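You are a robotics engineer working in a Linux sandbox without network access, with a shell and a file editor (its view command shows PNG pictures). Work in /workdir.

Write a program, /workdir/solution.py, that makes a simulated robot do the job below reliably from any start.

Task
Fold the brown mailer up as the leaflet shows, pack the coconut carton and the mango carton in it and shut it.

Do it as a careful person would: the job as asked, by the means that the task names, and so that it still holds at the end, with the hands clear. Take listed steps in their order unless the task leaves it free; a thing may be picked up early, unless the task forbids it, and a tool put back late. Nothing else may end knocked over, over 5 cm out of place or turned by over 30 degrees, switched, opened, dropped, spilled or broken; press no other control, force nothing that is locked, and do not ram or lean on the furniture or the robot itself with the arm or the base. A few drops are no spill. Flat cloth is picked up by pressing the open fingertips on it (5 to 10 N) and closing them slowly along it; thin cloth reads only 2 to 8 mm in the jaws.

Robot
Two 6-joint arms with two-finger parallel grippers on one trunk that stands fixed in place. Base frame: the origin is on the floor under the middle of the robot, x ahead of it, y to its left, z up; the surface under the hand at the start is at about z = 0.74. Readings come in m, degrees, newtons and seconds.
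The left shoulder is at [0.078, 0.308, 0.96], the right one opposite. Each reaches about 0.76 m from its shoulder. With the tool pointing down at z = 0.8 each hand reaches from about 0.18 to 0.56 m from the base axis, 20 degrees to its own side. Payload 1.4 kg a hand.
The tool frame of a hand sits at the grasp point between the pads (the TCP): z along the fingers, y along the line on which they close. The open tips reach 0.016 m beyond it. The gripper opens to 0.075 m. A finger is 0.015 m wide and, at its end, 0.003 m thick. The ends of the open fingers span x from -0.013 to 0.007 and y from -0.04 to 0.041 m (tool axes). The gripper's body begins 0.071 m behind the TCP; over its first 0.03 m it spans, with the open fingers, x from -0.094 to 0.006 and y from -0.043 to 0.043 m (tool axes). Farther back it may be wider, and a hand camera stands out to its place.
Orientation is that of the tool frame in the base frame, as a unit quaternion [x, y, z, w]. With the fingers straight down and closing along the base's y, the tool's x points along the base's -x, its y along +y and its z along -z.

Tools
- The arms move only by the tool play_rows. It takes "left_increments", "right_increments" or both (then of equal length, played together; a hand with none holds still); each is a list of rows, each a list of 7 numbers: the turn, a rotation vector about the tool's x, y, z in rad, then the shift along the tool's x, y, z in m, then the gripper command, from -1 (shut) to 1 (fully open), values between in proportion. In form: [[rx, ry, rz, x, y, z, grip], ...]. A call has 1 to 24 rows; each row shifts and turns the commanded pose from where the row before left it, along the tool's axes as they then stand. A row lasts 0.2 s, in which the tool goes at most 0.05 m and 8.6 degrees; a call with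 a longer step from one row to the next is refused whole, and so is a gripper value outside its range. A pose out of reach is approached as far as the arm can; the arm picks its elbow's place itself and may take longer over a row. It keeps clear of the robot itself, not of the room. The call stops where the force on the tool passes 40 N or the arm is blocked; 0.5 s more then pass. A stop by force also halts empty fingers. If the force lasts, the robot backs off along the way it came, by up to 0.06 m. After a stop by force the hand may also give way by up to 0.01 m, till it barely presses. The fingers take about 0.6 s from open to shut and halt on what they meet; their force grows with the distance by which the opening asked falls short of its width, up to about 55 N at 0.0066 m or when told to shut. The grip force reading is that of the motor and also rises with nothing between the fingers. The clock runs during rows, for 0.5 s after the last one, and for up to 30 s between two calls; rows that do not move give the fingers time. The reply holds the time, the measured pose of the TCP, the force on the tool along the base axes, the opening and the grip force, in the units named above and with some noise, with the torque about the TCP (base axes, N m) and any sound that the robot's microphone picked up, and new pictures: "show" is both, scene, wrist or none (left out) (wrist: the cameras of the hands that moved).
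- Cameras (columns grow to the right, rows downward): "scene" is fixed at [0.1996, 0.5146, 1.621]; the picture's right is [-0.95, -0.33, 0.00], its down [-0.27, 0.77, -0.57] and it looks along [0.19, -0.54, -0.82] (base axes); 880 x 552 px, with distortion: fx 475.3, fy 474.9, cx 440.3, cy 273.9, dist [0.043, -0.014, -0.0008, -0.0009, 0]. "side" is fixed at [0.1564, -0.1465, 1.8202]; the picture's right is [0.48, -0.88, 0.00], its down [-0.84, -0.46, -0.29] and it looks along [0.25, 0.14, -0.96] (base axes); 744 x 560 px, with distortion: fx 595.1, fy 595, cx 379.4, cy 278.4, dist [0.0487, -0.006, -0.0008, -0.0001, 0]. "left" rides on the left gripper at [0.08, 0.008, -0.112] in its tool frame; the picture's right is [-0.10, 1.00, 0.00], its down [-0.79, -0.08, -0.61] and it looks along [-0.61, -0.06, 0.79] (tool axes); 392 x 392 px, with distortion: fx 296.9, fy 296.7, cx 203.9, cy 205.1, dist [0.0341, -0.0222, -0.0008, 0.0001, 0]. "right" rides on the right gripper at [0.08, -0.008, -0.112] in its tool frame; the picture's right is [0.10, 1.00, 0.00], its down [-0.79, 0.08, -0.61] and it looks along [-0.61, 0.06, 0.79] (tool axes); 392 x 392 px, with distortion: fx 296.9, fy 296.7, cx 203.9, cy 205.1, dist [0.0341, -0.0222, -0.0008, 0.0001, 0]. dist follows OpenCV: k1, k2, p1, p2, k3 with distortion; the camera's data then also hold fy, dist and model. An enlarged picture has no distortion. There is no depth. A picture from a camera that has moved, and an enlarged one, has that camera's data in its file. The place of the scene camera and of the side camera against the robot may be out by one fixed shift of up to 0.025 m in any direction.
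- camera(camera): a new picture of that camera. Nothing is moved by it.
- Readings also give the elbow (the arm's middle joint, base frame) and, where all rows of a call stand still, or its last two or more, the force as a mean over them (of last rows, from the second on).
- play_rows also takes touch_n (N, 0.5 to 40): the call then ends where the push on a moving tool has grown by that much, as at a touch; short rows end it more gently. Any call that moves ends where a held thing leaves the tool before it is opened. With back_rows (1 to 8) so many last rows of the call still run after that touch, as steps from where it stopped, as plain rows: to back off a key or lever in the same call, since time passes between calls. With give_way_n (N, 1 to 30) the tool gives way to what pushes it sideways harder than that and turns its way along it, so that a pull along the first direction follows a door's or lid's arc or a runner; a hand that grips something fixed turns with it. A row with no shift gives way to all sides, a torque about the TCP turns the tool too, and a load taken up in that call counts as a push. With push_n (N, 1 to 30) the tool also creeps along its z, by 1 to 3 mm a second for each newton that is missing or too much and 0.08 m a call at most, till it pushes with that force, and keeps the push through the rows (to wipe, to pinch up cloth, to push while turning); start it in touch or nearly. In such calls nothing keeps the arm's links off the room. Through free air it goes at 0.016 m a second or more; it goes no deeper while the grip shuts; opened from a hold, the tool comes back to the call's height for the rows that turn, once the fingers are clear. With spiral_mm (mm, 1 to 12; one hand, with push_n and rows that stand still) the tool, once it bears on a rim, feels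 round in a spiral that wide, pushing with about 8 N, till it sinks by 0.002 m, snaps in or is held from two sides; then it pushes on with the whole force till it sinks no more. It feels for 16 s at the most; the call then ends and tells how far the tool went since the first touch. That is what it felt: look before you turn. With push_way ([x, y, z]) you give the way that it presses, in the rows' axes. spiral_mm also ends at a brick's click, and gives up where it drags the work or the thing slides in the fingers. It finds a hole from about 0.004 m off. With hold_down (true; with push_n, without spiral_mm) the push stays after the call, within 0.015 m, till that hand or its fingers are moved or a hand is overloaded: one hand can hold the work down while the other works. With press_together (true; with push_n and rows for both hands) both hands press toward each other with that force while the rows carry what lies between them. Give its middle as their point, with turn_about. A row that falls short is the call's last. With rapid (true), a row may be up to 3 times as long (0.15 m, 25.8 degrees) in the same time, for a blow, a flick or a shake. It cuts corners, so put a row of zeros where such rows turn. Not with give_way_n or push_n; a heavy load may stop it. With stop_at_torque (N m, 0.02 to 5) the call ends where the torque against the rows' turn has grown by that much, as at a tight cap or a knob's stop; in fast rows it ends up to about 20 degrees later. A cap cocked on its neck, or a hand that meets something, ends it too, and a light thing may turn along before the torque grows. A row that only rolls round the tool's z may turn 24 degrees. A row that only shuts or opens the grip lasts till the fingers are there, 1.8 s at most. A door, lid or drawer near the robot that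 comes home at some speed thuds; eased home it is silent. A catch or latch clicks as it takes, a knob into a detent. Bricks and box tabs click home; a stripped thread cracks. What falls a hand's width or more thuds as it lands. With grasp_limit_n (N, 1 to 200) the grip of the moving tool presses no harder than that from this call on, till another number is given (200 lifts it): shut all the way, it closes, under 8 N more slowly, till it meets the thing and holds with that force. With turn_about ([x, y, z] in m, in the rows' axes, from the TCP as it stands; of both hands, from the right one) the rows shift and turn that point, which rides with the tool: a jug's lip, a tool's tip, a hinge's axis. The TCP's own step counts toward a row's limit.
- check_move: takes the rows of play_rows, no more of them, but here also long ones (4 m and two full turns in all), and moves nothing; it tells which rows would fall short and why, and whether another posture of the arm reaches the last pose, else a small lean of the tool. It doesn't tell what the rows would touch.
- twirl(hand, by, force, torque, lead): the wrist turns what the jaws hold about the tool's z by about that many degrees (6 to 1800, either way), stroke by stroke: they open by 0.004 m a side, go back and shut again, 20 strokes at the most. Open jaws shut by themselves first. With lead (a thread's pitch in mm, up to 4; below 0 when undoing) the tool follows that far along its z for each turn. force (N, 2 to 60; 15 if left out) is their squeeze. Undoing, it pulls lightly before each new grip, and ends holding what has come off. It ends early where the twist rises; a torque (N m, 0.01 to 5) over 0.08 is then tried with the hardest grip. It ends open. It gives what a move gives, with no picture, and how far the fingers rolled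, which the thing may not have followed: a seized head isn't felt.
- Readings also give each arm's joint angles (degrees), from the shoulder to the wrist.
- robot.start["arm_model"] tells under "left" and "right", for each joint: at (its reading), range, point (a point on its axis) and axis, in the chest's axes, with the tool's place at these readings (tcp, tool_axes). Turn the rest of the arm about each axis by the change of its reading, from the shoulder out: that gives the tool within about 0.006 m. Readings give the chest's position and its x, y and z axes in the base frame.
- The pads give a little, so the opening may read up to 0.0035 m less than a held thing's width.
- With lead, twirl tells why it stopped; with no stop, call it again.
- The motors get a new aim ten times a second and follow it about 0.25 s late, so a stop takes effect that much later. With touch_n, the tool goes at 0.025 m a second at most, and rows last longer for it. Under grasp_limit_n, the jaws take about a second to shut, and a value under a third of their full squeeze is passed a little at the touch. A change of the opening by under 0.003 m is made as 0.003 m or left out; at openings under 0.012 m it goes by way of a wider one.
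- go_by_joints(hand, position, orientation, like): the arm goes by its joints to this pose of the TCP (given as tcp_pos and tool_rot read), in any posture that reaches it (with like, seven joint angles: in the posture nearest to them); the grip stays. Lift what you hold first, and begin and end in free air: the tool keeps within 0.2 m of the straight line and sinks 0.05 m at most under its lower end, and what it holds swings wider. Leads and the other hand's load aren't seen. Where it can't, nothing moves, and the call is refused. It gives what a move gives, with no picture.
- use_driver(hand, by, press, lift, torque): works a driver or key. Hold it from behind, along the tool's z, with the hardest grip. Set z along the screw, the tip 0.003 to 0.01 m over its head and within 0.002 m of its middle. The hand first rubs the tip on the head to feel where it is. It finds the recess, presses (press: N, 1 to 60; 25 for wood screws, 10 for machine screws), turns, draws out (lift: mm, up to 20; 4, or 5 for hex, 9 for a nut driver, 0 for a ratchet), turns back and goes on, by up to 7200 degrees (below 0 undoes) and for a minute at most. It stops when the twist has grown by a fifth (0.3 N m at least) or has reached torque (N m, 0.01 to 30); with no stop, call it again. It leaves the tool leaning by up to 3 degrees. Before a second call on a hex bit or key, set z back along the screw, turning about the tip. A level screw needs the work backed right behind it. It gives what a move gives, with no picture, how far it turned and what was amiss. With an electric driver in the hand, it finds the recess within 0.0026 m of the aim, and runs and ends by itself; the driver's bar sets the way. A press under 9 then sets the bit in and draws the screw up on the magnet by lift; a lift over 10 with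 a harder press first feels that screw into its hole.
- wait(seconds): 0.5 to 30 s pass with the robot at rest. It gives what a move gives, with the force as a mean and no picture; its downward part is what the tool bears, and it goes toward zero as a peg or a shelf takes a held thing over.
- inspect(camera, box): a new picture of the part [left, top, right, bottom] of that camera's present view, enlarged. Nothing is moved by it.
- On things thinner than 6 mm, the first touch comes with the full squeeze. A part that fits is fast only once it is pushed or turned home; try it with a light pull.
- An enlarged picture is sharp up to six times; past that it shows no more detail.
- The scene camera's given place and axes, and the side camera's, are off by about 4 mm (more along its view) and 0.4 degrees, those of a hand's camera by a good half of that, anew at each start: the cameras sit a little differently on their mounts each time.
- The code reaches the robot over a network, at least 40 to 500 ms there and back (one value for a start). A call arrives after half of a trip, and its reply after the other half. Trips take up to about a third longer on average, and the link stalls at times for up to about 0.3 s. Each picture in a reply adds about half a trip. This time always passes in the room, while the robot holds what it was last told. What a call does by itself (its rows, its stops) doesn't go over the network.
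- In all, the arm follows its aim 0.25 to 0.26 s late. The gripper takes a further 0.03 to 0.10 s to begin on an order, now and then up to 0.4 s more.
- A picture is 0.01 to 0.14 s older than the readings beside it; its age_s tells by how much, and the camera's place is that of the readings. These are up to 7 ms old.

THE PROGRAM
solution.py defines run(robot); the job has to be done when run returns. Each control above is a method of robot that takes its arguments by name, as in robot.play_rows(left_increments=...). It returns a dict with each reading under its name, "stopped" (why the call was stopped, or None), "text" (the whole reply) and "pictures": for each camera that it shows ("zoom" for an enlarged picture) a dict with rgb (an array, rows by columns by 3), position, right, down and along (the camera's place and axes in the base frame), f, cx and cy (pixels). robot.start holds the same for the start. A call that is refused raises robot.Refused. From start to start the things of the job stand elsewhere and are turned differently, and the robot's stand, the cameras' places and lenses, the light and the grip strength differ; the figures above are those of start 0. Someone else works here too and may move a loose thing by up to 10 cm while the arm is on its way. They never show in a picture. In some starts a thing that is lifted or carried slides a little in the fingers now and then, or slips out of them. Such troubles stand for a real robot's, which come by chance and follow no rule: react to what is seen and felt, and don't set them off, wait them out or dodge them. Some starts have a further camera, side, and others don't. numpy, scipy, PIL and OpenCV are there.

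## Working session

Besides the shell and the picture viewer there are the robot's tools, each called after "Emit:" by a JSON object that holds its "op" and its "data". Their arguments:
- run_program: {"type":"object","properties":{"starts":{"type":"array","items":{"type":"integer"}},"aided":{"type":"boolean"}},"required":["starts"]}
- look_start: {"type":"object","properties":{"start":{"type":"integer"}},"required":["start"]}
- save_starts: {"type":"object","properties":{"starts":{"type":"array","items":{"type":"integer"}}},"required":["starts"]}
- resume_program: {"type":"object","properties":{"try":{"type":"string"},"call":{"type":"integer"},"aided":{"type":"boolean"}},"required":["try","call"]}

Start 0 reads:
time_s: 0.0
left_tcp_pos: [0.2849, 0.4274, 0.9823]
left_tool_rot: [-0.005, 1.0, 0.003, -0.005]
left_contact_force: [0.3, -0.3, -0.9]
left_torque: [0.0, 0.01, 0.0]
left_finger_gap: 0.075
left_grasp_force: 0.0
left_joint angles: [-25.2, 5.9, 0.0, 97.9, 76.6, 90.5, -24.5]
left_elbow: [0.1029, 0.3199, 1.2231]
right_tcp_pos: [0.287, -0.567, 0.9528]
right_tool_rot: [0.004, 1.0, -0.004, 0.001]
right_contact_force: [0.2, 0.2, -0.4]
right_torque: [0.01, -0.01, 0.0]
right_finger_gap: 0.075
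right_grasp_force: 0.1
right_joint angles: [-44.5, 23.8, 0.0, 81.8, 73.9, 90.2, -44.0]
right_elbow: [0.15, -0.3888, 1.201]
chest position: [0.0002, 0.0, 0.96]
chest axes: [[1.0, 0.0, 0.0], [0.0, 1.0, 0.0], [0.0, 0.0, 1.0]]
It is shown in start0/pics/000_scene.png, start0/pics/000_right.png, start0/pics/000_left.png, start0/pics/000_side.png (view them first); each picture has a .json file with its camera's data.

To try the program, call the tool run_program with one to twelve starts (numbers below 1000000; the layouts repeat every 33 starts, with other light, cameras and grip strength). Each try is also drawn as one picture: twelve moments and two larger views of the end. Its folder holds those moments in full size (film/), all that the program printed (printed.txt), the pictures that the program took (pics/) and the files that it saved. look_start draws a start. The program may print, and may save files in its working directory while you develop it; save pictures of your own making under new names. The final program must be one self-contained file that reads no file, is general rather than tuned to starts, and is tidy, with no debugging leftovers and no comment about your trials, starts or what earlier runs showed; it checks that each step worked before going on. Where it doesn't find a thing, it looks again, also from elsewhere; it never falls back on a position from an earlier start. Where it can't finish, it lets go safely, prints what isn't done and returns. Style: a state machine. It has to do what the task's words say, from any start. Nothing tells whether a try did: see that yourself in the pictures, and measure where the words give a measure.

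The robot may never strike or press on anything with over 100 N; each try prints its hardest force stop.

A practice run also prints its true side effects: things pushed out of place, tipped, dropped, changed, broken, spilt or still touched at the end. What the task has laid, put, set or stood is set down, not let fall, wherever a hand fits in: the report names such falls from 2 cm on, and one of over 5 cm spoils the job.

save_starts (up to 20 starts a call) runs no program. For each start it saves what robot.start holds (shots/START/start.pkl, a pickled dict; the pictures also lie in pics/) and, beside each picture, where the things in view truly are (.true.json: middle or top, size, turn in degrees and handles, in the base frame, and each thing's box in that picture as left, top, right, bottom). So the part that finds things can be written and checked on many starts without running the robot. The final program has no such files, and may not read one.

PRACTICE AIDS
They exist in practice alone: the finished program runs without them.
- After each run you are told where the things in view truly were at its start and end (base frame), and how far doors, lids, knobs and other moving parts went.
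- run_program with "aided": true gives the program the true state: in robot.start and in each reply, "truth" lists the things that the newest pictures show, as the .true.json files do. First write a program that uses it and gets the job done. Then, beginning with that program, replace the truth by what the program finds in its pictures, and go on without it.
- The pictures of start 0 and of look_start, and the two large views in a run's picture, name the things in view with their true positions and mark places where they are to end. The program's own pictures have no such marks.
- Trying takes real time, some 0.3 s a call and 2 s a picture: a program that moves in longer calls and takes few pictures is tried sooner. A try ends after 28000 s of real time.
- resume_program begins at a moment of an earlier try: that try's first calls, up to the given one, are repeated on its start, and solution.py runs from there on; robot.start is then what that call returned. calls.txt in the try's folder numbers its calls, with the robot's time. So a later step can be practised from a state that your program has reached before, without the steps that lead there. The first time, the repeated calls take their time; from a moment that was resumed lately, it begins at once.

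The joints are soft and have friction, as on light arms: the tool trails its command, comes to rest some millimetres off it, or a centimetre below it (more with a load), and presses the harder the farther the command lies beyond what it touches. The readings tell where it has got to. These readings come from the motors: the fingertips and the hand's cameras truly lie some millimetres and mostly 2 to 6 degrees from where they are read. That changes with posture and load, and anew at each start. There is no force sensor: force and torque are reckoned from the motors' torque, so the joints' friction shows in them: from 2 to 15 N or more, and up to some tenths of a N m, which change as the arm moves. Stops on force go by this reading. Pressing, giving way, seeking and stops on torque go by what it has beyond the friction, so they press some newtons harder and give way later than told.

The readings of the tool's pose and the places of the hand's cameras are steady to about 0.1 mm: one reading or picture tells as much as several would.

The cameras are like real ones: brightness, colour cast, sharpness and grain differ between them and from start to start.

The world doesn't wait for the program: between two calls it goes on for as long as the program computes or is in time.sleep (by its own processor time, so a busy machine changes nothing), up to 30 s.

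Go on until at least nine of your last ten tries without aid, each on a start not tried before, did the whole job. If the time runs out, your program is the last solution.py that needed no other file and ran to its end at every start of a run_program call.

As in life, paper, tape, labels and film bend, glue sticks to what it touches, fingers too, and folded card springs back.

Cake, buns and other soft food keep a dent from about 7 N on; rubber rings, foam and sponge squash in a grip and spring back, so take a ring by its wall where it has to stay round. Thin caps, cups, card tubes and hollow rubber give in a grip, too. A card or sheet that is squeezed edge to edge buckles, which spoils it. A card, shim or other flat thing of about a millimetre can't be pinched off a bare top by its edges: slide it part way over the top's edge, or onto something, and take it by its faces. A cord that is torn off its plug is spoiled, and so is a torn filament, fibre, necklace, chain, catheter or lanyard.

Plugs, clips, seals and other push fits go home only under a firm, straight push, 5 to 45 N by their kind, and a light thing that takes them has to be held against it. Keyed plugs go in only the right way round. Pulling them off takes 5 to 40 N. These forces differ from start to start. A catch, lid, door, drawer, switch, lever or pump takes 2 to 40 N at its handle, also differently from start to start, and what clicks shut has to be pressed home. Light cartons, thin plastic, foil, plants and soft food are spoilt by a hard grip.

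```bash
cd /workdir; ls -laR . | head -60; cat start0/pics/*.json; nproc; free -g; python3 -V
```

```text
.:
total 16
drwxr-xr-x  4 agent agent 4096 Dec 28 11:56 .
drwxr-xr-x 22 root  root  4096 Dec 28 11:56 ..
drwxr-xr-x  2 agent agent 4096 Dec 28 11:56 pics
drwxr-xr-x  3 agent agent 4096 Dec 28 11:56 start0

./pics:
total 8
drwxr-xr-x 2 agent agent 4096 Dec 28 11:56 .
drwxr-xr-x 4 agent agent 4096 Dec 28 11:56 ..

./start0:
total 12
drwxr-xr-x 3 agent agent 4096 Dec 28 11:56 .
drwxr-xr-x 4 agent agent 4096 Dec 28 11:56 ..
drwxr-xr-x 2 agent agent 4096 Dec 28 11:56 pics

./start0/pics:
total 1588
drwxr-xr-x 2 agent agent   4096 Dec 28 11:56 .
drwxr-xr-x 3 agent agent   4096 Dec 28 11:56 ..
-rw-r--r-- 1 agent agent    278 Jan  1  1970 000_left.json
-rw-r--r-- 1 agent agent 215629 Jan  1  1970 000_left.png
-rw-r--r-- 1 agent agent    277 Jan  1  1970 000_right.json
-rw-r--r-- 1 agent agent 211843 Jan  1  1970 000_right.png
-rw-r--r-- 1 agent agent    276 Jan  1  1970 000_scene.json
-rw-r--r-- 1 agent agent 580374 Jan  1  1970 000_scene.png
-rw-r--r-- 1 agent agent    277 Jan  1  1970 000_side.json
-rw-r--r-- 1 agent agent 587376 Jan  1  1970 000_side.png
{"position": [0.2064, 0.4333, 1.0947], "right": [0.0864, 0.9962, 0.0034], "down": [0.7942, -0.0709, 0.6035], "along": [0.6014, -0.0495, -0.7975], "f": 296.9, "cx": 203.9, "cy": 205.1, "fy": 296.7, "dist": [0.0341, -0.0222, -0.0008, 0.0001, 0], "model": "radial", "age_s": 0.041}{"position": [0.207, -0.5734, 1.0647], "right": [-0.0895, 0.996, -0.0095], "down": [0.7861, 0.0765, 0.6133], "along": [0.6115, 0.0474, -0.7898], "f": 296.9, "cx": 203.9, "cy": 205.1, "fy": 296.7, "dist": [0.0341, -0.0222, -0.0008, 0.0001, 0], "model": "radial", "age_s": 0.026}{"position": [0.1996, 0.5146, 1.621], "right": [-0.9451, -0.3269, 0.0], "down":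 [-0.2679, 0.7744, -0.5732], "along": [0.1874, -0.5417, -0.8194], "f": 475.3, "cx": 440.3, "cy": 273.9, "fy": 474.9, "dist": [0.043, -0.014, -0.0008, -0.0009, 0], "model": "radial", "age_s": 0.018}{"position": [0.1564, -0.1465, 1.8202], "right": [0.4761, -0.8794, 0.0], "down": [-0.842, -0.4559, -0.2886], "along": [0.2538, 0.1374, -0.9574], "f": 595.1, "cx": 379.4, "cy": 278.4, "fy": 595.0, "dist": [0.0487, -0.006, -0.0008, -0.0001, 0], "model": "radial", "age_s": 0.037}2
               total        used        free      shared  buff/cache   available
Mem:               3           0           3           0           0           3
Swap:              0           0           0
Python 3.13.15
```

View /workdir/start0/pics/000_scene.png

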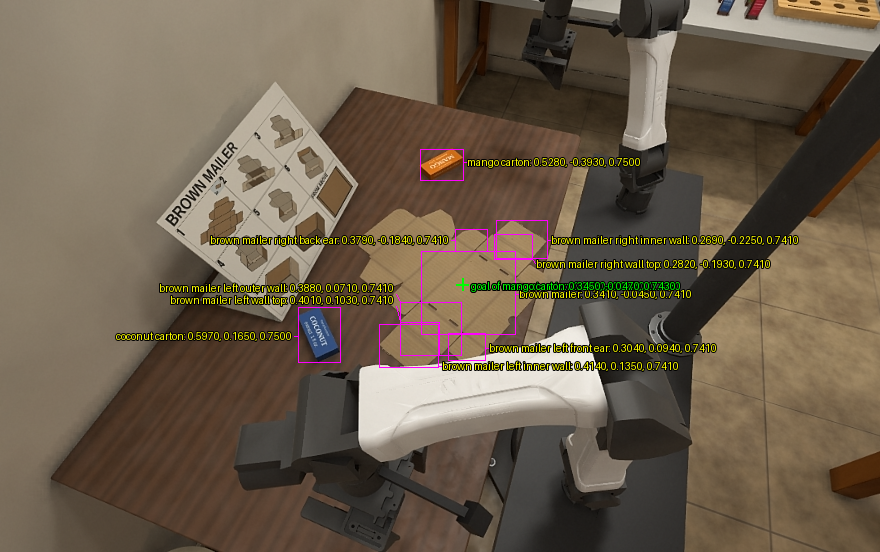

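View /workdir/start0/pics/000_side.png

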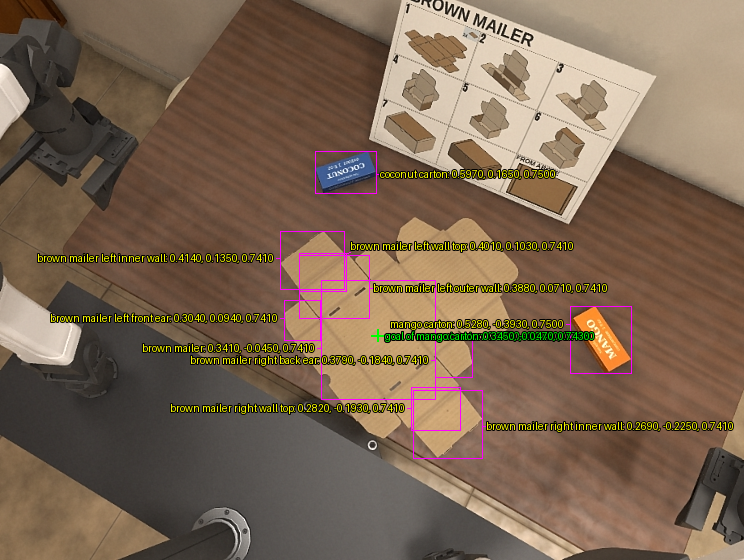

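View /workdir/start0/pics/000_left.png

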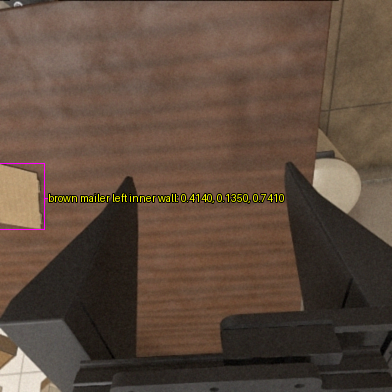

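View /workdir/start0/pics/000_right.png

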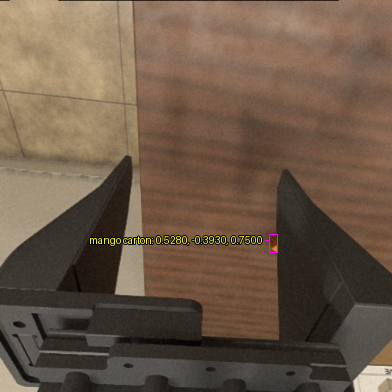

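Emit:
{"op": "save_starts", "data": {"starts": [0,1,2,3,4,5,6,7,8,9,10,11,12,13,14,15,16,17,18,19]}}

```text
shots/0: start.pkl, pics/000_scene.true.json, pics/000_right.true.json, pics/000_left.true.json, pics/000_side.true.json
shots/1: start.pkl, pics/000_scene.true.json, pics/000_right.true.json, pics/000_left.true.json, pics/000_side.true.json
shots/2: start.pkl, pics/000_scene.true.json, pics/000_right.true.json, pics/000_left.true.json, pics/000_side.true.json
shots/3: start.pkl, pics/000_scene.true.json, pics/000_right.true.json, pics/000_left.true.json, pics/000_side.true.json
shots/4: start.pkl, pics/000_scene.true.json, pics/000_right.true.json, pics/000_left.true.json, pics/000_side.true.json
shots/5: start.pkl, pics/000_scene.true.json, pics/000_right.true.json, pics/000_left.true.json, pics/000_side.true.json
shots/6: start.pkl, pics/000_scene.true.json, pics/000_right.true.json, pics/000_left.true.json, pics/000_side.true.json
shots/7: start.pkl, pics/000_scene.true.json, pics/000_right.true.json, pics/000_left.true.json, pics/000_side.true.json
shots/8: start.pkl, pics/000_scene.true.json, pics/000_right.true.json, pics/000_left.true.json, pics/000_side.true.json
shots/9: start.pkl, pics/000_scene.true.json, pics/000_right.true.json, pics/000_left.true.json, pics/000_side.true.json
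shots/10: start.pkl, pics/000_scene.true.json, pics/000_right.true.json, pics/000_left.true.json, pics/000_side.true.json
shots/11: start.pkl, pics/000_scene.true.json, pics/000_right.true.json, pics/000_left.true.json, pics/000_side.true.json
shots/12: start.pkl, pics/000_scene.true.json, pics/000_right.true.json, pics/000_left.true.json, pics/000_side.true.json
shots/13: start.pkl, pics/000_scene.true.json, pics/000_right.true.json, pics/000_left.true.json, pics/000_side.true.json
shots/14: start.pkl, pics/000_scene.true.json, pics/000_right.true.json, pics/000_left.true.json, pics/000_side.true.json
shots/15: start.pkl, pics/000_scene.true.json, pics/000_right.true.json, pics/000_left.true.json, pics/000_side.true.json
shots/16: start.pkl, pics/000_scene.true.json, pics/000_right.true.json, pics/000_left.true.json, pics/000_side.true.json
shots/17: start.pkl, pics/000_scene.true.json, pics/000_right.true.json, pics/000_left.true.json, pics/000_side.true.json
shots/18: start.pkl, pics/000_scene.true.json, pics/000_right.true.json, pics/000_left.true.json, pics/000_side.true.json
shots/19: start.pkl, pics/000_scene.true.json, pics/000_right.true.json, pics/000_left.true.json, pics/000_side.true.json
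```

Emit:
{"op": "save_starts", "data": {"starts": [20,21,22,23,24,25,26,27,28,29,30,31,32]}}

```text
shots/20: start.pkl, pics/000_scene.true.json, pics/000_right.true.json, pics/000_left.true.json, pics/000_side.true.json
shots/21: start.pkl, pics/000_scene.true.json, pics/000_right.true.json, pics/000_left.true.json, pics/000_side.true.json
shots/22: start.pkl, pics/000_scene.true.json, pics/000_right.true.json, pics/000_left.true.json, pics/000_side.true.json
shots/23: start.pkl, pics/000_scene.true.json, pics/000_right.true.json, pics/000_left.true.json, pics/000_side.true.json
shots/24: start.pkl, pics/000_scene.true.json, pics/000_right.true.json, pics/000_left.true.json, pics/000_side.true.json
shots/25: start.pkl, pics/000_scene.true.json, pics/000_right.true.json, pics/000_left.true.json, pics/000_side.true.json
shots/26: start.pkl, pics/000_scene.true.json, pics/000_right.true.json, pics/000_left.true.json, pics/000_side.true.json
shots/27: start.pkl, pics/000_scene.true.json, pics/000_right.true.json, pics/000_left.true.json, pics/000_side.true.json
shots/28: start.pkl, pics/000_scene.true.json, pics/000_right.true.json, pics/000_left.true.json, pics/000_side.true.json
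shots/29: start.pkl, pics/000_scene.true.json, pics/000_right.true.json, pics/000_left.true.json, pics/000_side.true.json
shots/30: start.pkl, pics/000_scene.true.json, pics/000_right.true.json, pics/000_left.true.json, pics/000_side.true.json
shots/31: start.pkl, pics/000_scene.true.json, pics/000_right.true.json, pics/000_left.true.json, pics/000_side.true.json
shots/32: start.pkl, pics/000_scene.true.json, pics/000_right.true.json, pics/000_left.true.json, pics/000_side.true.json
```

```bash
cd /workdir; ls shots/0 shots/0/pics; python3 -c "
import json,pickle
d=json.load(open('shots/0/pics/000_side.true.json'))
print(type(d))
for t in (d if isinstance(d,list) else d.items()): print(t)
s=pickle.load(open('shots/0/start.pkl','rb'))
for k,v in s.items():
    if k=='pictures':
        for c,p in v.items(): print(c,{kk:(vv if kk!='rgb' else vv.shape) for kk,vv in p.items()})
    else: print(k,v)
"
```

```text
shots/0:
pics
start.pkl

shots/0/pics:
000_left.json
000_left.png
000_left.true.json
000_right.json
000_right.png
000_right.true.json
000_scene.json
000_scene.png
000_scene.true.json
000_side.json
000_side.png
000_side.true.json
<class 'dict'>
('time_s', 0.0)
('things', [{'name': 'brown mailer', 'centre': [0.341, -0.045, 0.741], 'size': [0.186, 0.113, 0.003], 'yaw': -112.0, 'tilt': 0, 'foot_top_z': [0.74, 0.743], 'box': [321, 280, 435, 399]}, {'name': 'coconut carton', 'centre': [0.597, 0.165, 0.75], 'size': [0.108, 0.046, 0.021], 'yaw': 138.0, 'tilt': 0, 'foot_top_z': [0.74, 0.761], 'box': [315, 151, 376, 193]}, {'name': 'brown mailer inside', 'top': [0.345, -0.047, 0.743], 'size': [0.142, 0.086], 'yaw': -112.0}, {'name': 'mango carton', 'centre': [0.528, -0.393, 0.75], 'size': [0.108, 0.046, 0.021], 'yaw': 57.0, 'tilt': 0, 'foot_top_z': [0.74, 0.761], 'box': [570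, 306, 631, 373]}, {'name': 'brown mailer left inner wall', 'centre': [0.414, 0.135, 0.741], 'handles': [[0.423, 0.156, 0.741]], 'moves': 'turns', 'axis': [0.93, -0.37, 0.0], 'pivot': [0.403, 0.106, 0.741], 'now': 0.0, 'shut_open': [90.0, 0.0], 'box': [280, 231, 344, 289]}, {'name': 'brown mailer right inner wall', 'centre': [0.269, -0.225, 0.741], 'handles': [[0.26, -0.247, 0.741]], 'moves': 'turns', 'axis': [-0.93, 0.37, 0.0], 'pivot': [0.28, -0.196, 0.741], 'now': 0.0, 'shut_open': [90.0, 0.0], 'box': [413, 390, 482, 458]}, {'name': 'brown mailer left front ear', 'centre': [0.304, 0.094, 0.741], 'handles': [[0.315, 0.11, 0.741]], 'moves': 'turns', 'axis': [0.93, -0.37, 0.0], 'pivot': [0.293, 0.071, 0.741], 'now': -0.0, 'shut_open': [90.0, 0.0], 'box': [284, 300, 320, 340]}, {'name': 'brown mailer left wall top', 'centre': [0.401, 0.103, 0.741], 'moves': 'turns', 'axis': [0.93, -0.37, 0.0], 'pivot': [0.4, 0.1, 0.741], 'now': 0.0, 'shut_open': [90.0, 0.0], 'box': [299, 253, 346, 291]}, {'name': 'brown mailer right wall top', 'centre': [0.282, -0.193, 0.741], 'moves': 'turns', 'axis': [-0.93, 0.37, 0.0], 'pivot': [0.283, -0.19, 0.741], 'now': 0.0, 'shut_open': [90.0, 0.0], 'box': [411, 387, 460, 430]}, {'name': 'brown mailer left outer wall', 'centre': [0.388, 0.071, 0.741], 'moves': 'turns', 'axis': [0.93, -0.37, 0.0], 'pivot': [0.376, 0.041, 0.741], 'now': -0.0, 'shut_open': [90.0, 0.0], 'box': [299, 255, 369, 318]}, {'name': 'brown mailer right back ear', 'centre': [0.379, -0.184, 0.741], 'handles': [[0.368, -0.201, 0.741]], 'moves': 'turns', 'axis': [-0.93, 0.37, 0.0], 'pivot': [0.39, -0.162, 0.741], 'now': 0.0, 'shut_open': [90.0, 0.0], 'box': [435, 335, 472, 377]}])
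stopped None
text time_s: 0.0
left_tcp_pos: [0.2849, 0.4274, 0.9823]
left_tool_rot: [-0.005, 1.0, 0.003, -0.005]
left_contact_force: [0.3, -0.3, -0.9]
left_torque: [0.0, 0.01, 0.0]
left_finger_gap: 0.075
left_grasp_force: 0.0
left_joint angles: [-25.2, 5.9, 0.0, 97.9, 76.6, 90.5, -24.5]
left_elbow: [0.1029, 0.3199, 1.2231]
right_tcp_pos: [0.287, -0.567, 0.9528]
right_tool_rot: [0.004, 1.0, -0.004, 0.001]
right_contact_force: [0.2, 0.2, -0.4]
right_torque: [0.01, -0.01, 0.0]
right_finger_gap: 0.075
right_grasp_force: 0.1
right_joint angles: [-44.5, 23.8, 0.0, 81.8, 73.9, 90.2, -44.0]
right_elbow: [0.15, -0.3888, 1.201]
chest position: [0.0002, 0.0, 0.96]
chest axes: [[1.0, 0.0, 0.0], [0.0, 1.0, 0.0], [0.0, 0.0, 1.0]]
time_s 0.0
left_tcp_pos [0.2849, 0.4274, 0.9823]
left_tool_rot [-0.005, 1.0, 0.003, -0.005]
left_contact_force [0.3, -0.3, -0.9]
left_torque [0.0, 0.01, 0.0]
left_finger_gap 0.075
left_grasp_force 0.0
left_joint angles [-25.2, 5.9, 0.0, 97.9, 76.6, 90.5, -24.5]
left_elbow [0.1029, 0.3199, 1.2231]
right_tcp_pos [0.287, -0.567, 0.9528]
right_tool_rot [0.004, 1.0, -0.004, 0.001]
right_contact_force [0.2, 0.2, -0.4]
right_torque [0.01, -0.01, 0.0]
right_finger_gap 0.075
right_grasp_force 0.1
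right_joint angles [-44.5, 23.8, 0.0, 81.8, 73.9, 90.2, -44.0]
right_elbow [0.15, -0.3888, 1.201]
chest position [0.0002, 0.0, 0.96]
chest axes [[1.0, 0.0, 0.0], [0.0, 1.0, 0.0], [0.0, 0.0, 1.0]]
scene {'position': array([0.1996, 0.5146, 1.621 ]), 'right': array([-0.9451, -0.3269,  0.    ]), 'down': array([-0.2679,  0.7744, -0.5732]), 'along': array([ 0.1874, -0.5417, -0.8194]), 'f': 475.3, 'cx': 440.3, 'cy': 273.9, 'fy': 474.9, 'dist': array([ 0.043 , -0.014 , -0.0008, -0.0009,  0.    ]), 'model': 'radial', 'age_s': 0.018, 'rgb': (552, 880, 3)}
right {'position': array([ 0.207 , -0.5734,  1.0647]), 'right': array([-0.0895,  0.996 , -0.0095]), 'down': array([0.7861, 0.0765, 0.6133]), 'along': array([ 0.6115,  0.0474, -0.7898]), 'f': 296.9, 'cx': 203.9, 'cy': 205.1, 'fy': 296.7, 'dist': array([ 0.0341, -0.0222, -0.0008,  0.0001,  0.    ]), 'model': 'radial', 'age_s': 0.026, 'rgb': (392, 392, 3)}
left {'position': array([0.2064, 0.4333, 1.0947]), 'right': array([0.0864, 0.9962, 0.0034]), 'down': array([ 0.7942, -0.0709,  0.6035]), 'along': array([ 0.6014, -0.0495, -0.7975]), 'f': 296.9, 'cx': 203.9, 'cy': 205.1, 'fy': 296.7, 'dist': array([ 0.0341, -0.0222, -0.0008,  0.0001,  0.    ]), 'model': 'radial', 'age_s': 0.041, 'rgb': (392, 392, 3)}
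side {'position': array([ 0.1564, -0.1465,  1.8202]), 'right': array([ 0.4761, -0.8794,  0.    ]), 'down': array([-0.842 , -0.4559, -0.2886]), 'along': array([ 0.2538,  0.1374, -0.9574]), 'f': 595.1, 'cx': 379.4, 'cy': 278.4, 'fy': 595.0, 'dist': array([ 0.0487, -0.006 , -0.0008, -0.0001,  0.    ]), 'model': 'radial', 'age_s': 0.037, 'rgb': (560, 744, 3)}
arm_model {'left': {'at': [-25.15, 5.92, 0.0, 97.95, 76.57, 90.5, -24.54], 'range': [[-148.0, 173.0], [-88.0, 118.0], [0.0, 0.0], [2.0, 175.0], [-88.0, 88.0], [2.0, 178.0], [-118.0, 118.0]], 'point': [[0.06, 0.3, -0.0409], [0.0781, 0.3085, 0.0], [0.0781, 0.3085, 0.0], [0.1028, 0.32, 0.2626], [0.3311, 0.4272, 0.2621], [0.3663, 0.4438, 0.1878], [0.3302, 0.4272, 0.1528]], 'axis': [[0.0, 0.0, -1.0], [-0.425, 0.9052, 0.0], [0.0, 0.0, 0.0], [-0.425, 0.9052, 0.0], [-0.425, 0.9052, 0.0], [0.9052, 0.425, -0.0076], [0.0106, -0.0047, 0.9999]], 'slides': [False, False, False, False, False, False, False], 'tcp': [0.2848, 0.4273, 0.0223], 'tool_axes': [[-0.9999, -0.0106, 0.0106], [-0.0106, 0.9999, 0.0048], [-0.0106, 0.0047, -0.9999]]}, 'right': {'at': [-44.52, 23.83, 0.0, 81.85, 73.88, 90.25, -44.04], 'range': [[-148.0, 173.0], [-88.0, 118.0], [0.0, 0.0], [2.0, 175.0], [-88.0, 88.0], [2.0, 178.0], [-118.0, 118.0]], 'point': [[0.06, -0.3, -0.0409], [0.0743, -0.314, 0.0], [0.0743, -0.314, 0.0], [0.1503, -0.3888, 0.2415], [0.3301, -0.5655, 0.2331], [0.3586, -0.5936, 0.1594], [0.3306, -0.5663, 0.1238]], 'axis': [[0.0, 0.0, 1.0], [0.7011, 0.713, 0.0], [0.0, 0.0, 0.0], [0.7011, 0.713, 0.0], [0.7011, 0.713, 0.0], [-0.713, 0.7011, -0.0078], [0.0025, -0.0086, -1.0]], 'slides': [False, False, False, False, False, False, False], 'tcp': [0.2869, -0.567, -0.0073], 'tool_axes': [[-1.0, 0.0083, -0.0026], [0.0083, 0.9999, -0.0085], [0.0025, -0.0086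, -1.0]]}}
```

```bash
cd /workdir; python3 -c "
import json,pickle,glob
import numpy as np
for i in range(33):
    s=pickle.load(open(f'shots/{i}/start.pkl','rb'))
    th={}
    for f in glob.glob(f'shots/{i}/pics/*.true.json'):
        for t in json.load(open(f))['things']: th[t['name']]=t
    m=th['brown mailer']
    print(i,list(s['pictures'].keys())[-1],m['centre'],m['size'],m['yaw'],th.get('brown mailer inside',{}).get('size'),[ (k[:5],v['centre'],v['size'],v['yaw']) for k,v in th.items() if 'mailer' not in k])
"
```

```text
0 side [0.341, -0.045, 0.741] [0.186, 0.113, 0.003] -112.0 [0.142, 0.086] [('cocon', [0.597, 0.165, 0.75], [0.108, 0.046, 0.021], 138.0), ('mango', [0.528, -0.393, 0.75], [0.108, 0.046, 0.021], 57.0)]
1 side [0.445, 0.012, 0.741] [0.186, 0.113, 0.003] 143.0 [0.142, 0.086] [('cocon', [0.406, 0.289, 0.75], [0.108, 0.046, 0.021], 102.0), ('mango', [0.489, -0.342, 0.75], [0.108, 0.046, 0.021], -140.0)]
2 side [0.42, -0.023, 0.741] [0.186, 0.113, 0.003] -24.0 [0.142, 0.086] [('cocon', [0.627, 0.269, 0.75], [0.108, 0.046, 0.021], 39.0), ('mango', [0.465, -0.419, 0.75], [0.108, 0.046, 0.021], 118.0)]
3 side [0.466, -0.097, 0.741] [0.186, 0.113, 0.003] -122.0 [0.142, 0.086] [('cocon', [0.612, 0.204, 0.75], [0.108, 0.046, 0.021], -109.0), ('mango', [0.536, -0.446, 0.75], [0.108, 0.046, 0.021], -73.0)]
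4 side [0.372, -0.056, 0.741] [0.186, 0.113, 0.003] -99.0 [0.142, 0.086] [('cocon', [0.434, 0.34, 0.75], [0.108, 0.046, 0.021], 78.0), ('mango', [0.527, -0.287, 0.75], [0.108, 0.046, 0.021], -40.0)]
5 side [0.437, 0.008, 0.741] [0.186, 0.113, 0.003] -115.0 [0.142, 0.086] [('cocon', [0.349, 0.301, 0.75], [0.108, 0.046, 0.021], -11.0), ('mango', [0.415, -0.29, 0.75], [0.108, 0.046, 0.021], -163.0)]
6 side [0.478, 0.199, 0.741] [0.186, 0.113, 0.003] 95.0 [0.142, 0.086] [('cocon', [0.647, 0.502, 0.75], [0.108, 0.046, 0.021], 132.0), ('mango', [0.552, -0.139, 0.75], [0.108, 0.046, 0.021], -28.0)]
7 side [0.46, 0.078, 0.741] [0.186, 0.113, 0.003] -126.0 [0.142, 0.086] [('cocon', [0.615, 0.327, 0.75], [0.108, 0.046, 0.021], -119.0), ('mango', [0.648, -0.316, 0.75], [0.108, 0.046, 0.021], -136.0)]
8 side [0.417, -0.148, 0.741] [0.186, 0.113, 0.003] -76.0 [0.142, 0.086] [('cocon', [0.386, 0.182, 0.75], [0.108, 0.046, 0.021], 148.0), ('mango', [0.521, -0.411, 0.75], [0.108, 0.046, 0.021], -142.0)]
9 side [0.408, -0.022, 0.741] [0.186, 0.113, 0.003] -123.0 [0.142, 0.086] [('cocon', [0.403, 0.294, 0.75], [0.108, 0.046, 0.021], 42.0), ('mango', [0.476, -0.396, 0.75], [0.108, 0.046, 0.021], 65.0)]
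10 side [0.449, 0.077, 0.741] [0.186, 0.113, 0.003] -128.0 [0.142, 0.086] [('cocon', [0.611, 0.347, 0.75], [0.108, 0.046, 0.021], 160.0), ('mango', [0.689, -0.197, 0.75], [0.108, 0.046, 0.021], 47.0)]
11 side [0.304, 0.026, 0.741] [0.186, 0.113, 0.003] -53.0 [0.142, 0.086] [('cocon', [0.354, 0.368, 0.75], [0.108, 0.046, 0.021], -52.0), ('mango', [0.318, -0.323, 0.75], [0.108, 0.046, 0.021], -117.0)]
12 side [0.41, 0.107, 0.741] [0.186, 0.113, 0.003] -118.0 [0.142, 0.086] [('cocon', [0.473, 0.44, 0.75], [0.108, 0.046, 0.021], -79.0), ('mango', [0.486, -0.258, 0.75], [0.108, 0.046, 0.021], -156.0)]
13 side [0.358, 0.045, 0.741] [0.186, 0.113, 0.003] -161.0 [0.142, 0.086] [('cocon', [0.395, 0.316, 0.75], [0.108, 0.046, 0.021], -37.0), ('mango', [0.389, -0.369, 0.75], [0.108, 0.046, 0.021], 75.0)]
14 side [0.429, 0.065, 0.741] [0.186, 0.113, 0.003] -57.0 [0.142, 0.086] [('cocon', [0.427, 0.411, 0.75], [0.108, 0.046, 0.021], 165.0), ('mango', [0.641, -0.186, 0.75], [0.108, 0.046, 0.021], 29.0)]
15 side [0.457, -0.008, 0.741] [0.186, 0.113, 0.003] -36.0 [0.142, 0.086] [('cocon', [0.318, 0.358, 0.75], [0.108, 0.046, 0.021], 64.0), ('mango', [0.378, -0.278, 0.75], [0.108, 0.046, 0.021], 22.0)]
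16 side [0.381, -0.052, 0.741] [0.186, 0.113, 0.003] 122.0 [0.142, 0.086] [('cocon', [0.45, 0.292, 0.75], [0.108, 0.046, 0.021], -111.0), ('mango', [0.532, -0.333, 0.75], [0.108, 0.046, 0.021], 126.0)]
17 side [0.5, 0.099, 0.741] [0.186, 0.113, 0.003] -138.0 [0.142, 0.086] [('cocon', [0.509, 0.397, 0.75], [0.108, 0.046, 0.021], -109.0), ('mango', [0.509, -0.285, 0.75], [0.108, 0.046, 0.021], 100.0)]
18 side [0.315, -0.005, 0.741] [0.186, 0.113, 0.003] -61.0 [0.142, 0.086] [('cocon', [0.444, 0.351, 0.75], [0.108, 0.046, 0.021], -17.0), ('mango', [0.33, -0.445, 0.75], [0.108, 0.046, 0.021], -62.0)]
19 side [0.546, 0.188, 0.741] [0.186, 0.113, 0.003] 150.0 [0.142, 0.086] [('cocon', [0.398, 0.433, 0.75], [0.108, 0.046, 0.021], -154.0), ('mango', [0.638, -0.178, 0.75], [0.108, 0.046, 0.021], 101.0)]
20 side [0.413, 0.069, 0.741] [0.186, 0.113, 0.003] -86.0 [0.142, 0.086] [('cocon', [0.592, 0.334, 0.75], [0.108, 0.046, 0.021], -135.0), ('mango', [0.618, -0.177, 0.75], [0.108, 0.046, 0.021], -88.0)]
21 side [0.45, 0.111, 0.741] [0.186, 0.113, 0.003] -179.0 [0.142, 0.086] [('cocon', [0.434, 0.392, 0.75], [0.108, 0.046, 0.021], 65.0), ('mango', [0.397, -0.295, 0.75], [0.108, 0.046, 0.021], -126.0)]
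22 side [0.429, -0.141, 0.741] [0.186, 0.113, 0.003] -90.0 [0.142, 0.086] [('cocon', [0.544, 0.231, 0.75], [0.108, 0.046, 0.021], -156.0), ('mango', [0.567, -0.379, 0.75], [0.108, 0.046, 0.021], -150.0)]
23 side [0.399, -0.023, 0.741] [0.186, 0.113, 0.003] -154.0 [0.142, 0.086] [('cocon', [0.286, 0.298, 0.75], [0.108, 0.046, 0.021], -48.0), ('mango', [0.293, -0.361, 0.75], [0.108, 0.046, 0.021], -118.0)]
24 side [0.435, -0.103, 0.741] [0.186, 0.113, 0.003] -103.0 [0.142, 0.086] [('cocon', [0.568, 0.305, 0.75], [0.108, 0.046, 0.021], -93.0), ('mango', [0.524, -0.441, 0.75], [0.108, 0.046, 0.021], -131.0)]
25 side [0.442, -0.074, 0.741] [0.186, 0.113, 0.003] 70.0 [0.142, 0.086] [('cocon', [0.413, 0.221, 0.75], [0.108, 0.046, 0.021], 62.0), ('mango', [0.452, -0.395, 0.75], [0.108, 0.046, 0.021], 154.0)]
26 side [0.353, -0.034, 0.741] [0.186, 0.113, 0.003] -70.0 [0.142, 0.086] [('cocon', [0.593, 0.159, 0.75], [0.108, 0.046, 0.021], 150.0), ('mango', [0.605, -0.284, 0.75], [0.108, 0.046, 0.021], 143.0)]
27 side [0.391, 0.014, 0.741] [0.186, 0.113, 0.003] -106.0 [0.142, 0.086] [('cocon', [0.404, 0.347, 0.75], [0.108, 0.046, 0.021], -43.0), ('mango', [0.472, -0.351, 0.75], [0.108, 0.046, 0.021], 148.0)]
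28 side [0.379, 0.0, 0.741] [0.186, 0.113, 0.003] 139.0 [0.142, 0.086] [('cocon', [0.505, 0.393, 0.75], [0.108, 0.046, 0.021], -143.0), ('mango', [0.468, -0.224, 0.75], [0.108, 0.046, 0.021], 41.0)]
29 side [0.543, 0.105, 0.741] [0.186, 0.113, 0.003] 43.0 [0.142, 0.086] [('cocon', [0.61, 0.518, 0.75], [0.108, 0.046, 0.021], 11.0), ('mango', [0.597, -0.094, 0.75], [0.108, 0.046, 0.021], -158.0)]
30 side [0.491, 0.062, 0.741] [0.186, 0.113, 0.003] 98.0 [0.142, 0.086] [('cocon', [0.545, 0.341, 0.75], [0.108, 0.046, 0.021], -139.0), ('mango', [0.483, -0.339, 0.75], [0.108, 0.046, 0.021], -59.0)]
31 side [0.518, -0.111, 0.741] [0.186, 0.113, 0.003] 113.0 [0.142, 0.086] [('cocon', [0.409, 0.196, 0.75], [0.108, 0.046, 0.021], 2.0), ('mango', [0.509, -0.38, 0.75], [0.108, 0.046, 0.021], -157.0)]
32 side [0.347, -0.007, 0.741] [0.186, 0.113, 0.003] -97.0 [0.142, 0.086] [('cocon', [0.411, 0.362, 0.75], [0.108, 0.046, 0.021], -127.0), ('mango', [0.432, -0.413, 0.75], [0.108, 0.046, 0.021], 156.0)]
```

```bash
cd /workdir; python3 -c "
import pickle,cv2,numpy as np
ims=[]
for i in range(12):
    s=pickle.load(open(f'shots/{i}/start.pkl','rb'))
    im=s['pictures']['scene']['rgb']
    ims.append(cv2.resize(im,(587,368),interpolation=cv2.INTER_AREA))
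    print(i,im.shape,s['pictures']['scene']['position'],s['pictures'].get('side',{}).get('position'),s['left_tcp_pos'],s['right_tcp_pos'],s['chest position'],s['arm_model']['left']['point'][0],s['arm_model']['right']['point'][0])
g=np.vstack([np.hstack(ims[r*3:r*3+3]) for r in range(4)])
cv2.imwrite('/tmp/a.png',g[:,:,::-1])
"
```

```text
0 (552, 880, 3) [0.1996 0.5146 1.621 ] [ 0.1564 -0.1465  1.8202] [0.2849, 0.4274, 0.9823] [0.287, -0.567, 0.9528] [0.0002, 0.0, 0.96] [0.06, 0.3, -0.0409] [0.06, -0.3, -0.0409]
1 (552, 880, 3) [0.2439 0.6941 1.3214] [0.3199 0.2448 1.714 ] [0.2581, 0.0915, 1.0018] [0.3055, -0.1348, 0.993] [0.0002, -0.0, 0.9599] [0.06, 0.3, -0.0409] [0.06, -0.3, -0.0409]
2 (552, 880, 3) [0.6388 0.7597 1.3933] [ 0.2577 -0.1115  1.8196] [0.2735, 0.4419, 1.0125] [0.3471, -0.1886, 0.9531] [0.0002, 0.0001, 0.9599] [0.06, 0.3, -0.0409] [0.06, -0.3, -0.0409]
3 (552, 880, 3) [0.3171 0.6479 1.5503] [ 0.1777 -0.1057  1.8149] [0.2871, 0.4155, 0.9513] [0.2244, -0.5015, 0.9826] [0.0, -0.0002, 0.96] [0.06, 0.3, -0.0409] [0.06, -0.3, -0.0409]
4 (552, 880, 3) [0.0353 0.9145 1.628 ] [ 0.2387 -0.3048  1.797 ] [0.2641, 0.0766, 1.0019] [0.3163, -0.5433, 0.9526] [-0.0001, -0.0001, 0.96] [0.06, 0.3, -0.0409] [0.06, -0.3, -0.0409]
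5 (552, 880, 3) [ 0.1509 -0.8662  1.8087] [ 0.1319 -0.0238  1.7922] [0.2587, 0.4657, 1.0108] [0.2634, -0.4611, 0.9523] [-0.0001, -0.0001, 0.9599] [0.06, 0.3, -0.0409] [0.06, -0.3, -0.0409]
6 (552, 880, 3) [0.3269 0.8679 1.4738] [ 0.2682 -0.0121  1.8609] [0.1933, 0.5254, 0.9992] [0.3033, -0.384, 0.9829] [-0.0003, 0.0001, 0.9599] [0.06, 0.3, -0.0409] [0.06, -0.3, -0.0409]
7 (552, 880, 3) [ 0.0374 -0.4007  1.6491] [0.6275 0.0979 1.8508] [0.2468, 0.4804, 1.0038] [0.2748, -0.4428, 1.0073] [-0.0001, -0.0001, 0.96] [0.06, 0.3, -0.0409] [0.06, -0.3, -0.0409]
8 (552, 880, 3) [0.2037 0.9019 1.5055] [ 0.0963 -0.3332  1.7454] [0.2711, 0.0449, 0.9527] [0.2487, -0.595, 0.9532] [0.0001, 0.0, 0.96] [0.06, 0.3, -0.0409] [0.06, -0.3, -0.0409]
9 (552, 880, 3) [ 0.0666 -1.021   1.5906] [0.3097 0.0447 1.7898] [0.3203, 0.0949, 0.9521] [0.3079, -0.1292, 0.9774] [0.0, -0.0002, 0.9601] [0.06, 0.3, -0.0409] [0.06, -0.3, -0.0409]
10 (552, 880, 3) [ 0.2446 -0.4364  1.701 ] [0.4869 0.1379 1.8766] [0.2935, 0.5604, 0.9516] [0.2789, -0.43, 0.9896] [-0.0001, -0.0, 0.9601] [0.06, 0.3, -0.0409] [0.06, -0.3, -0.0409]
11 (552, 880, 3) [ 0.6254 -0.6435  1.4119] [0.1579 0.1618 1.782 ] [0.2488, 0.4783, 1.0021] [0.3082, -0.1298, 1.0035] [-0.0001, -0.0, 0.96] [0.06, 0.3, -0.0409] [0.06, -0.3, -0.0409]
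```

View /tmp/a.png

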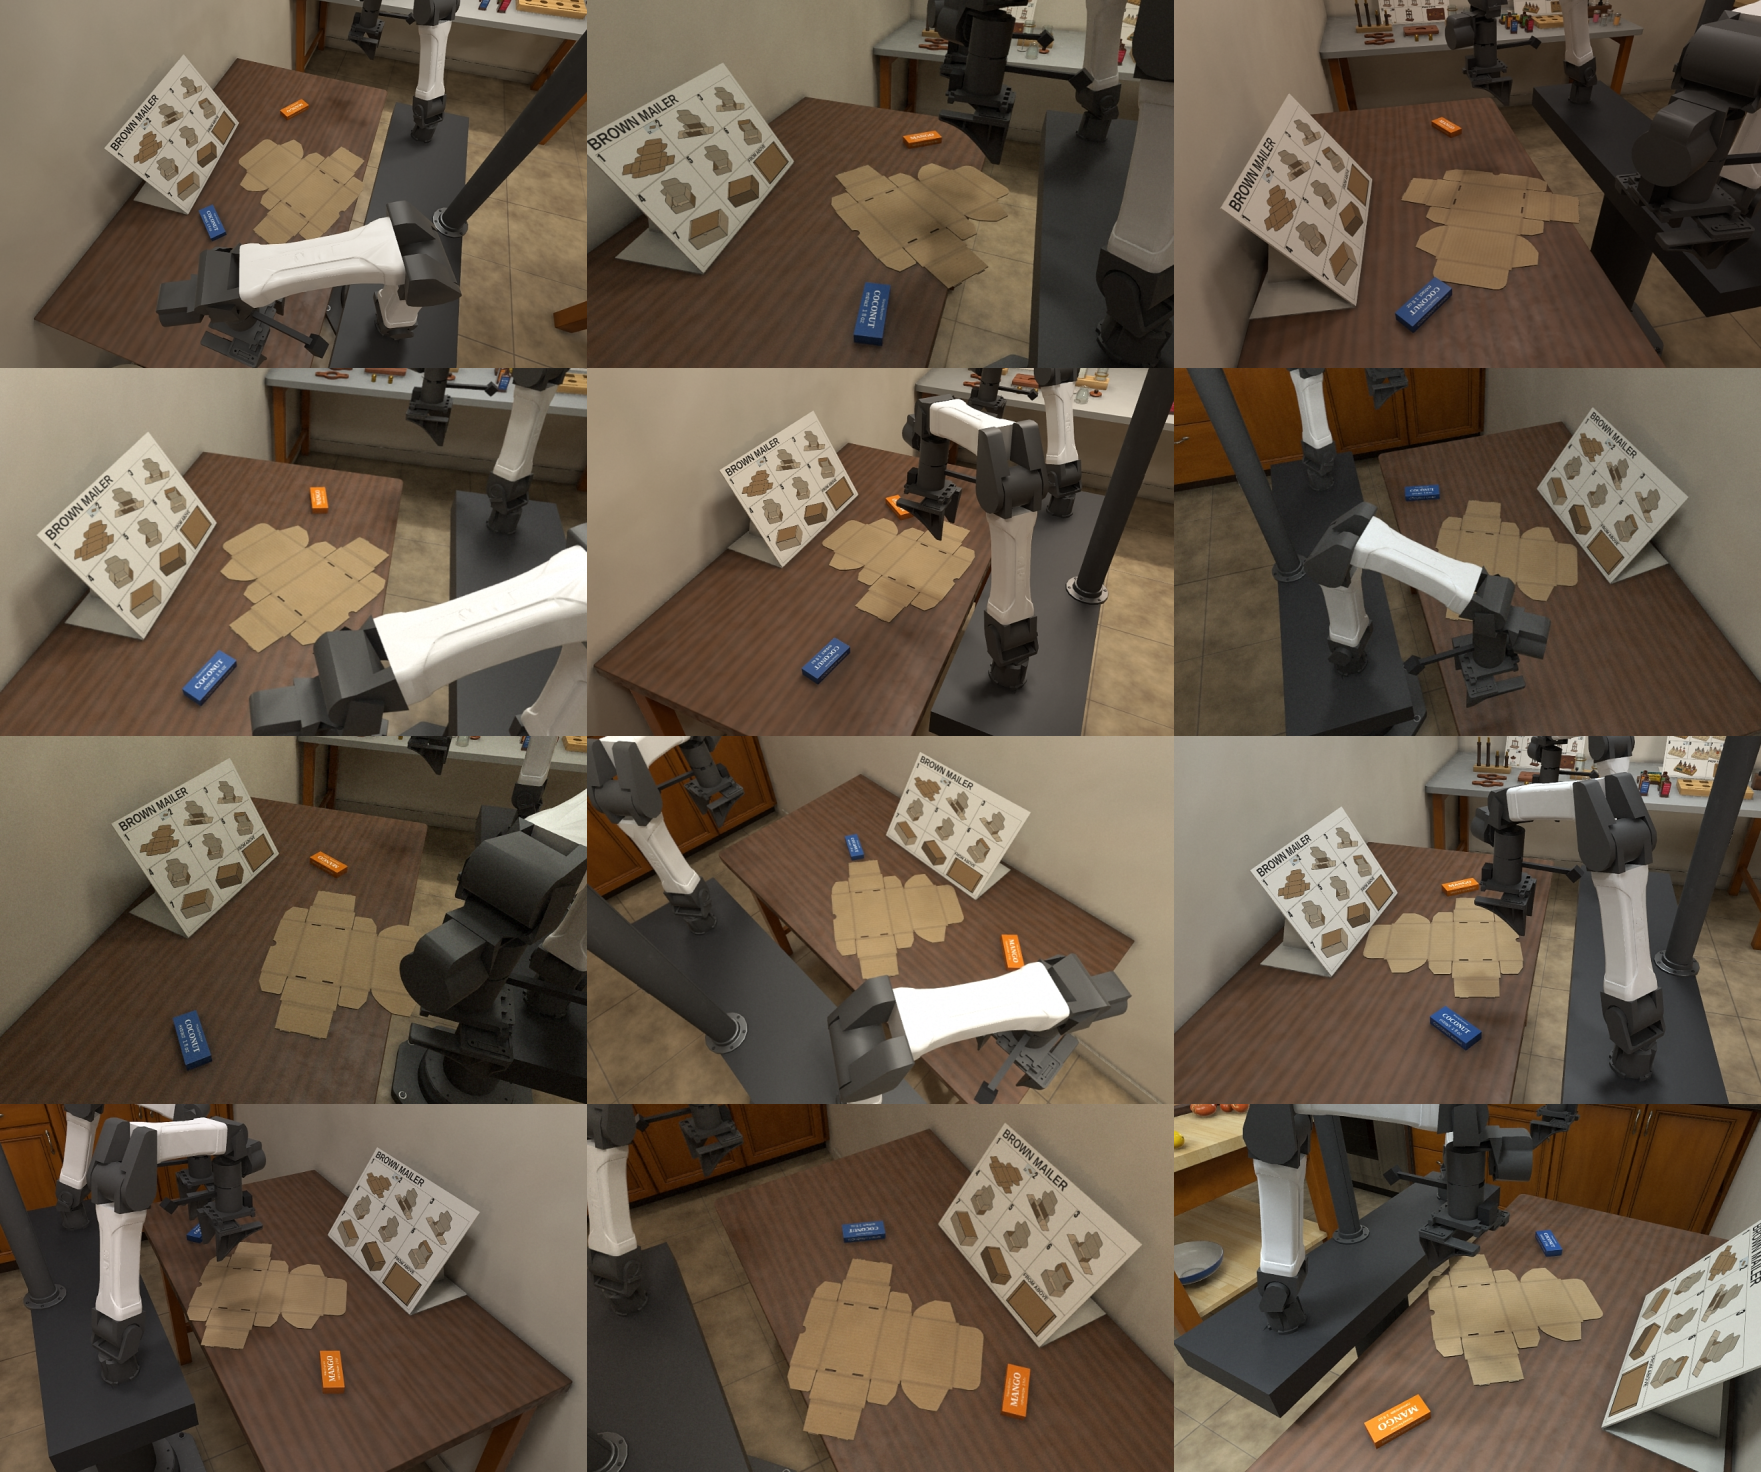

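```bash
cd /workdir; cat > solution.py <<'E'
import numpy as np, cv2, pickle, json
def run(robot):
    out={}
    def ins(name,cam,box):
        r=robot.inspect(camera=cam,box=box)
        p=r['pictures']['zoom']
        out[name]=p
        print(name,p['rgb'].shape,{k:v for k,v in p.items() if k!='rgb'})
    ins('leaf','side',[360,0,660,230])
    ins('l1','side',[390,10,540,110])
    ins('l2','side',[480,30,630,140])
    ins('l3','side',[370,70,520,170])
    ins('l4','side',[450,110,610,230])
    ins('blank','side',[270,200,540,470])
    ins('b1','side',[270,220,400,350])
    ins('b2','side',[380,200,530,350])
    ins('b3','side',[350,340,490,470])
    ins('b4','side',[280,320,410,450])
    ins('sleaf','scene',[150,70,370,330])
    pickle.dump(out,open('out.pkl','wb'))
    for t in robot.start['truth']: print(t)
E
```

```text
(no output)
```

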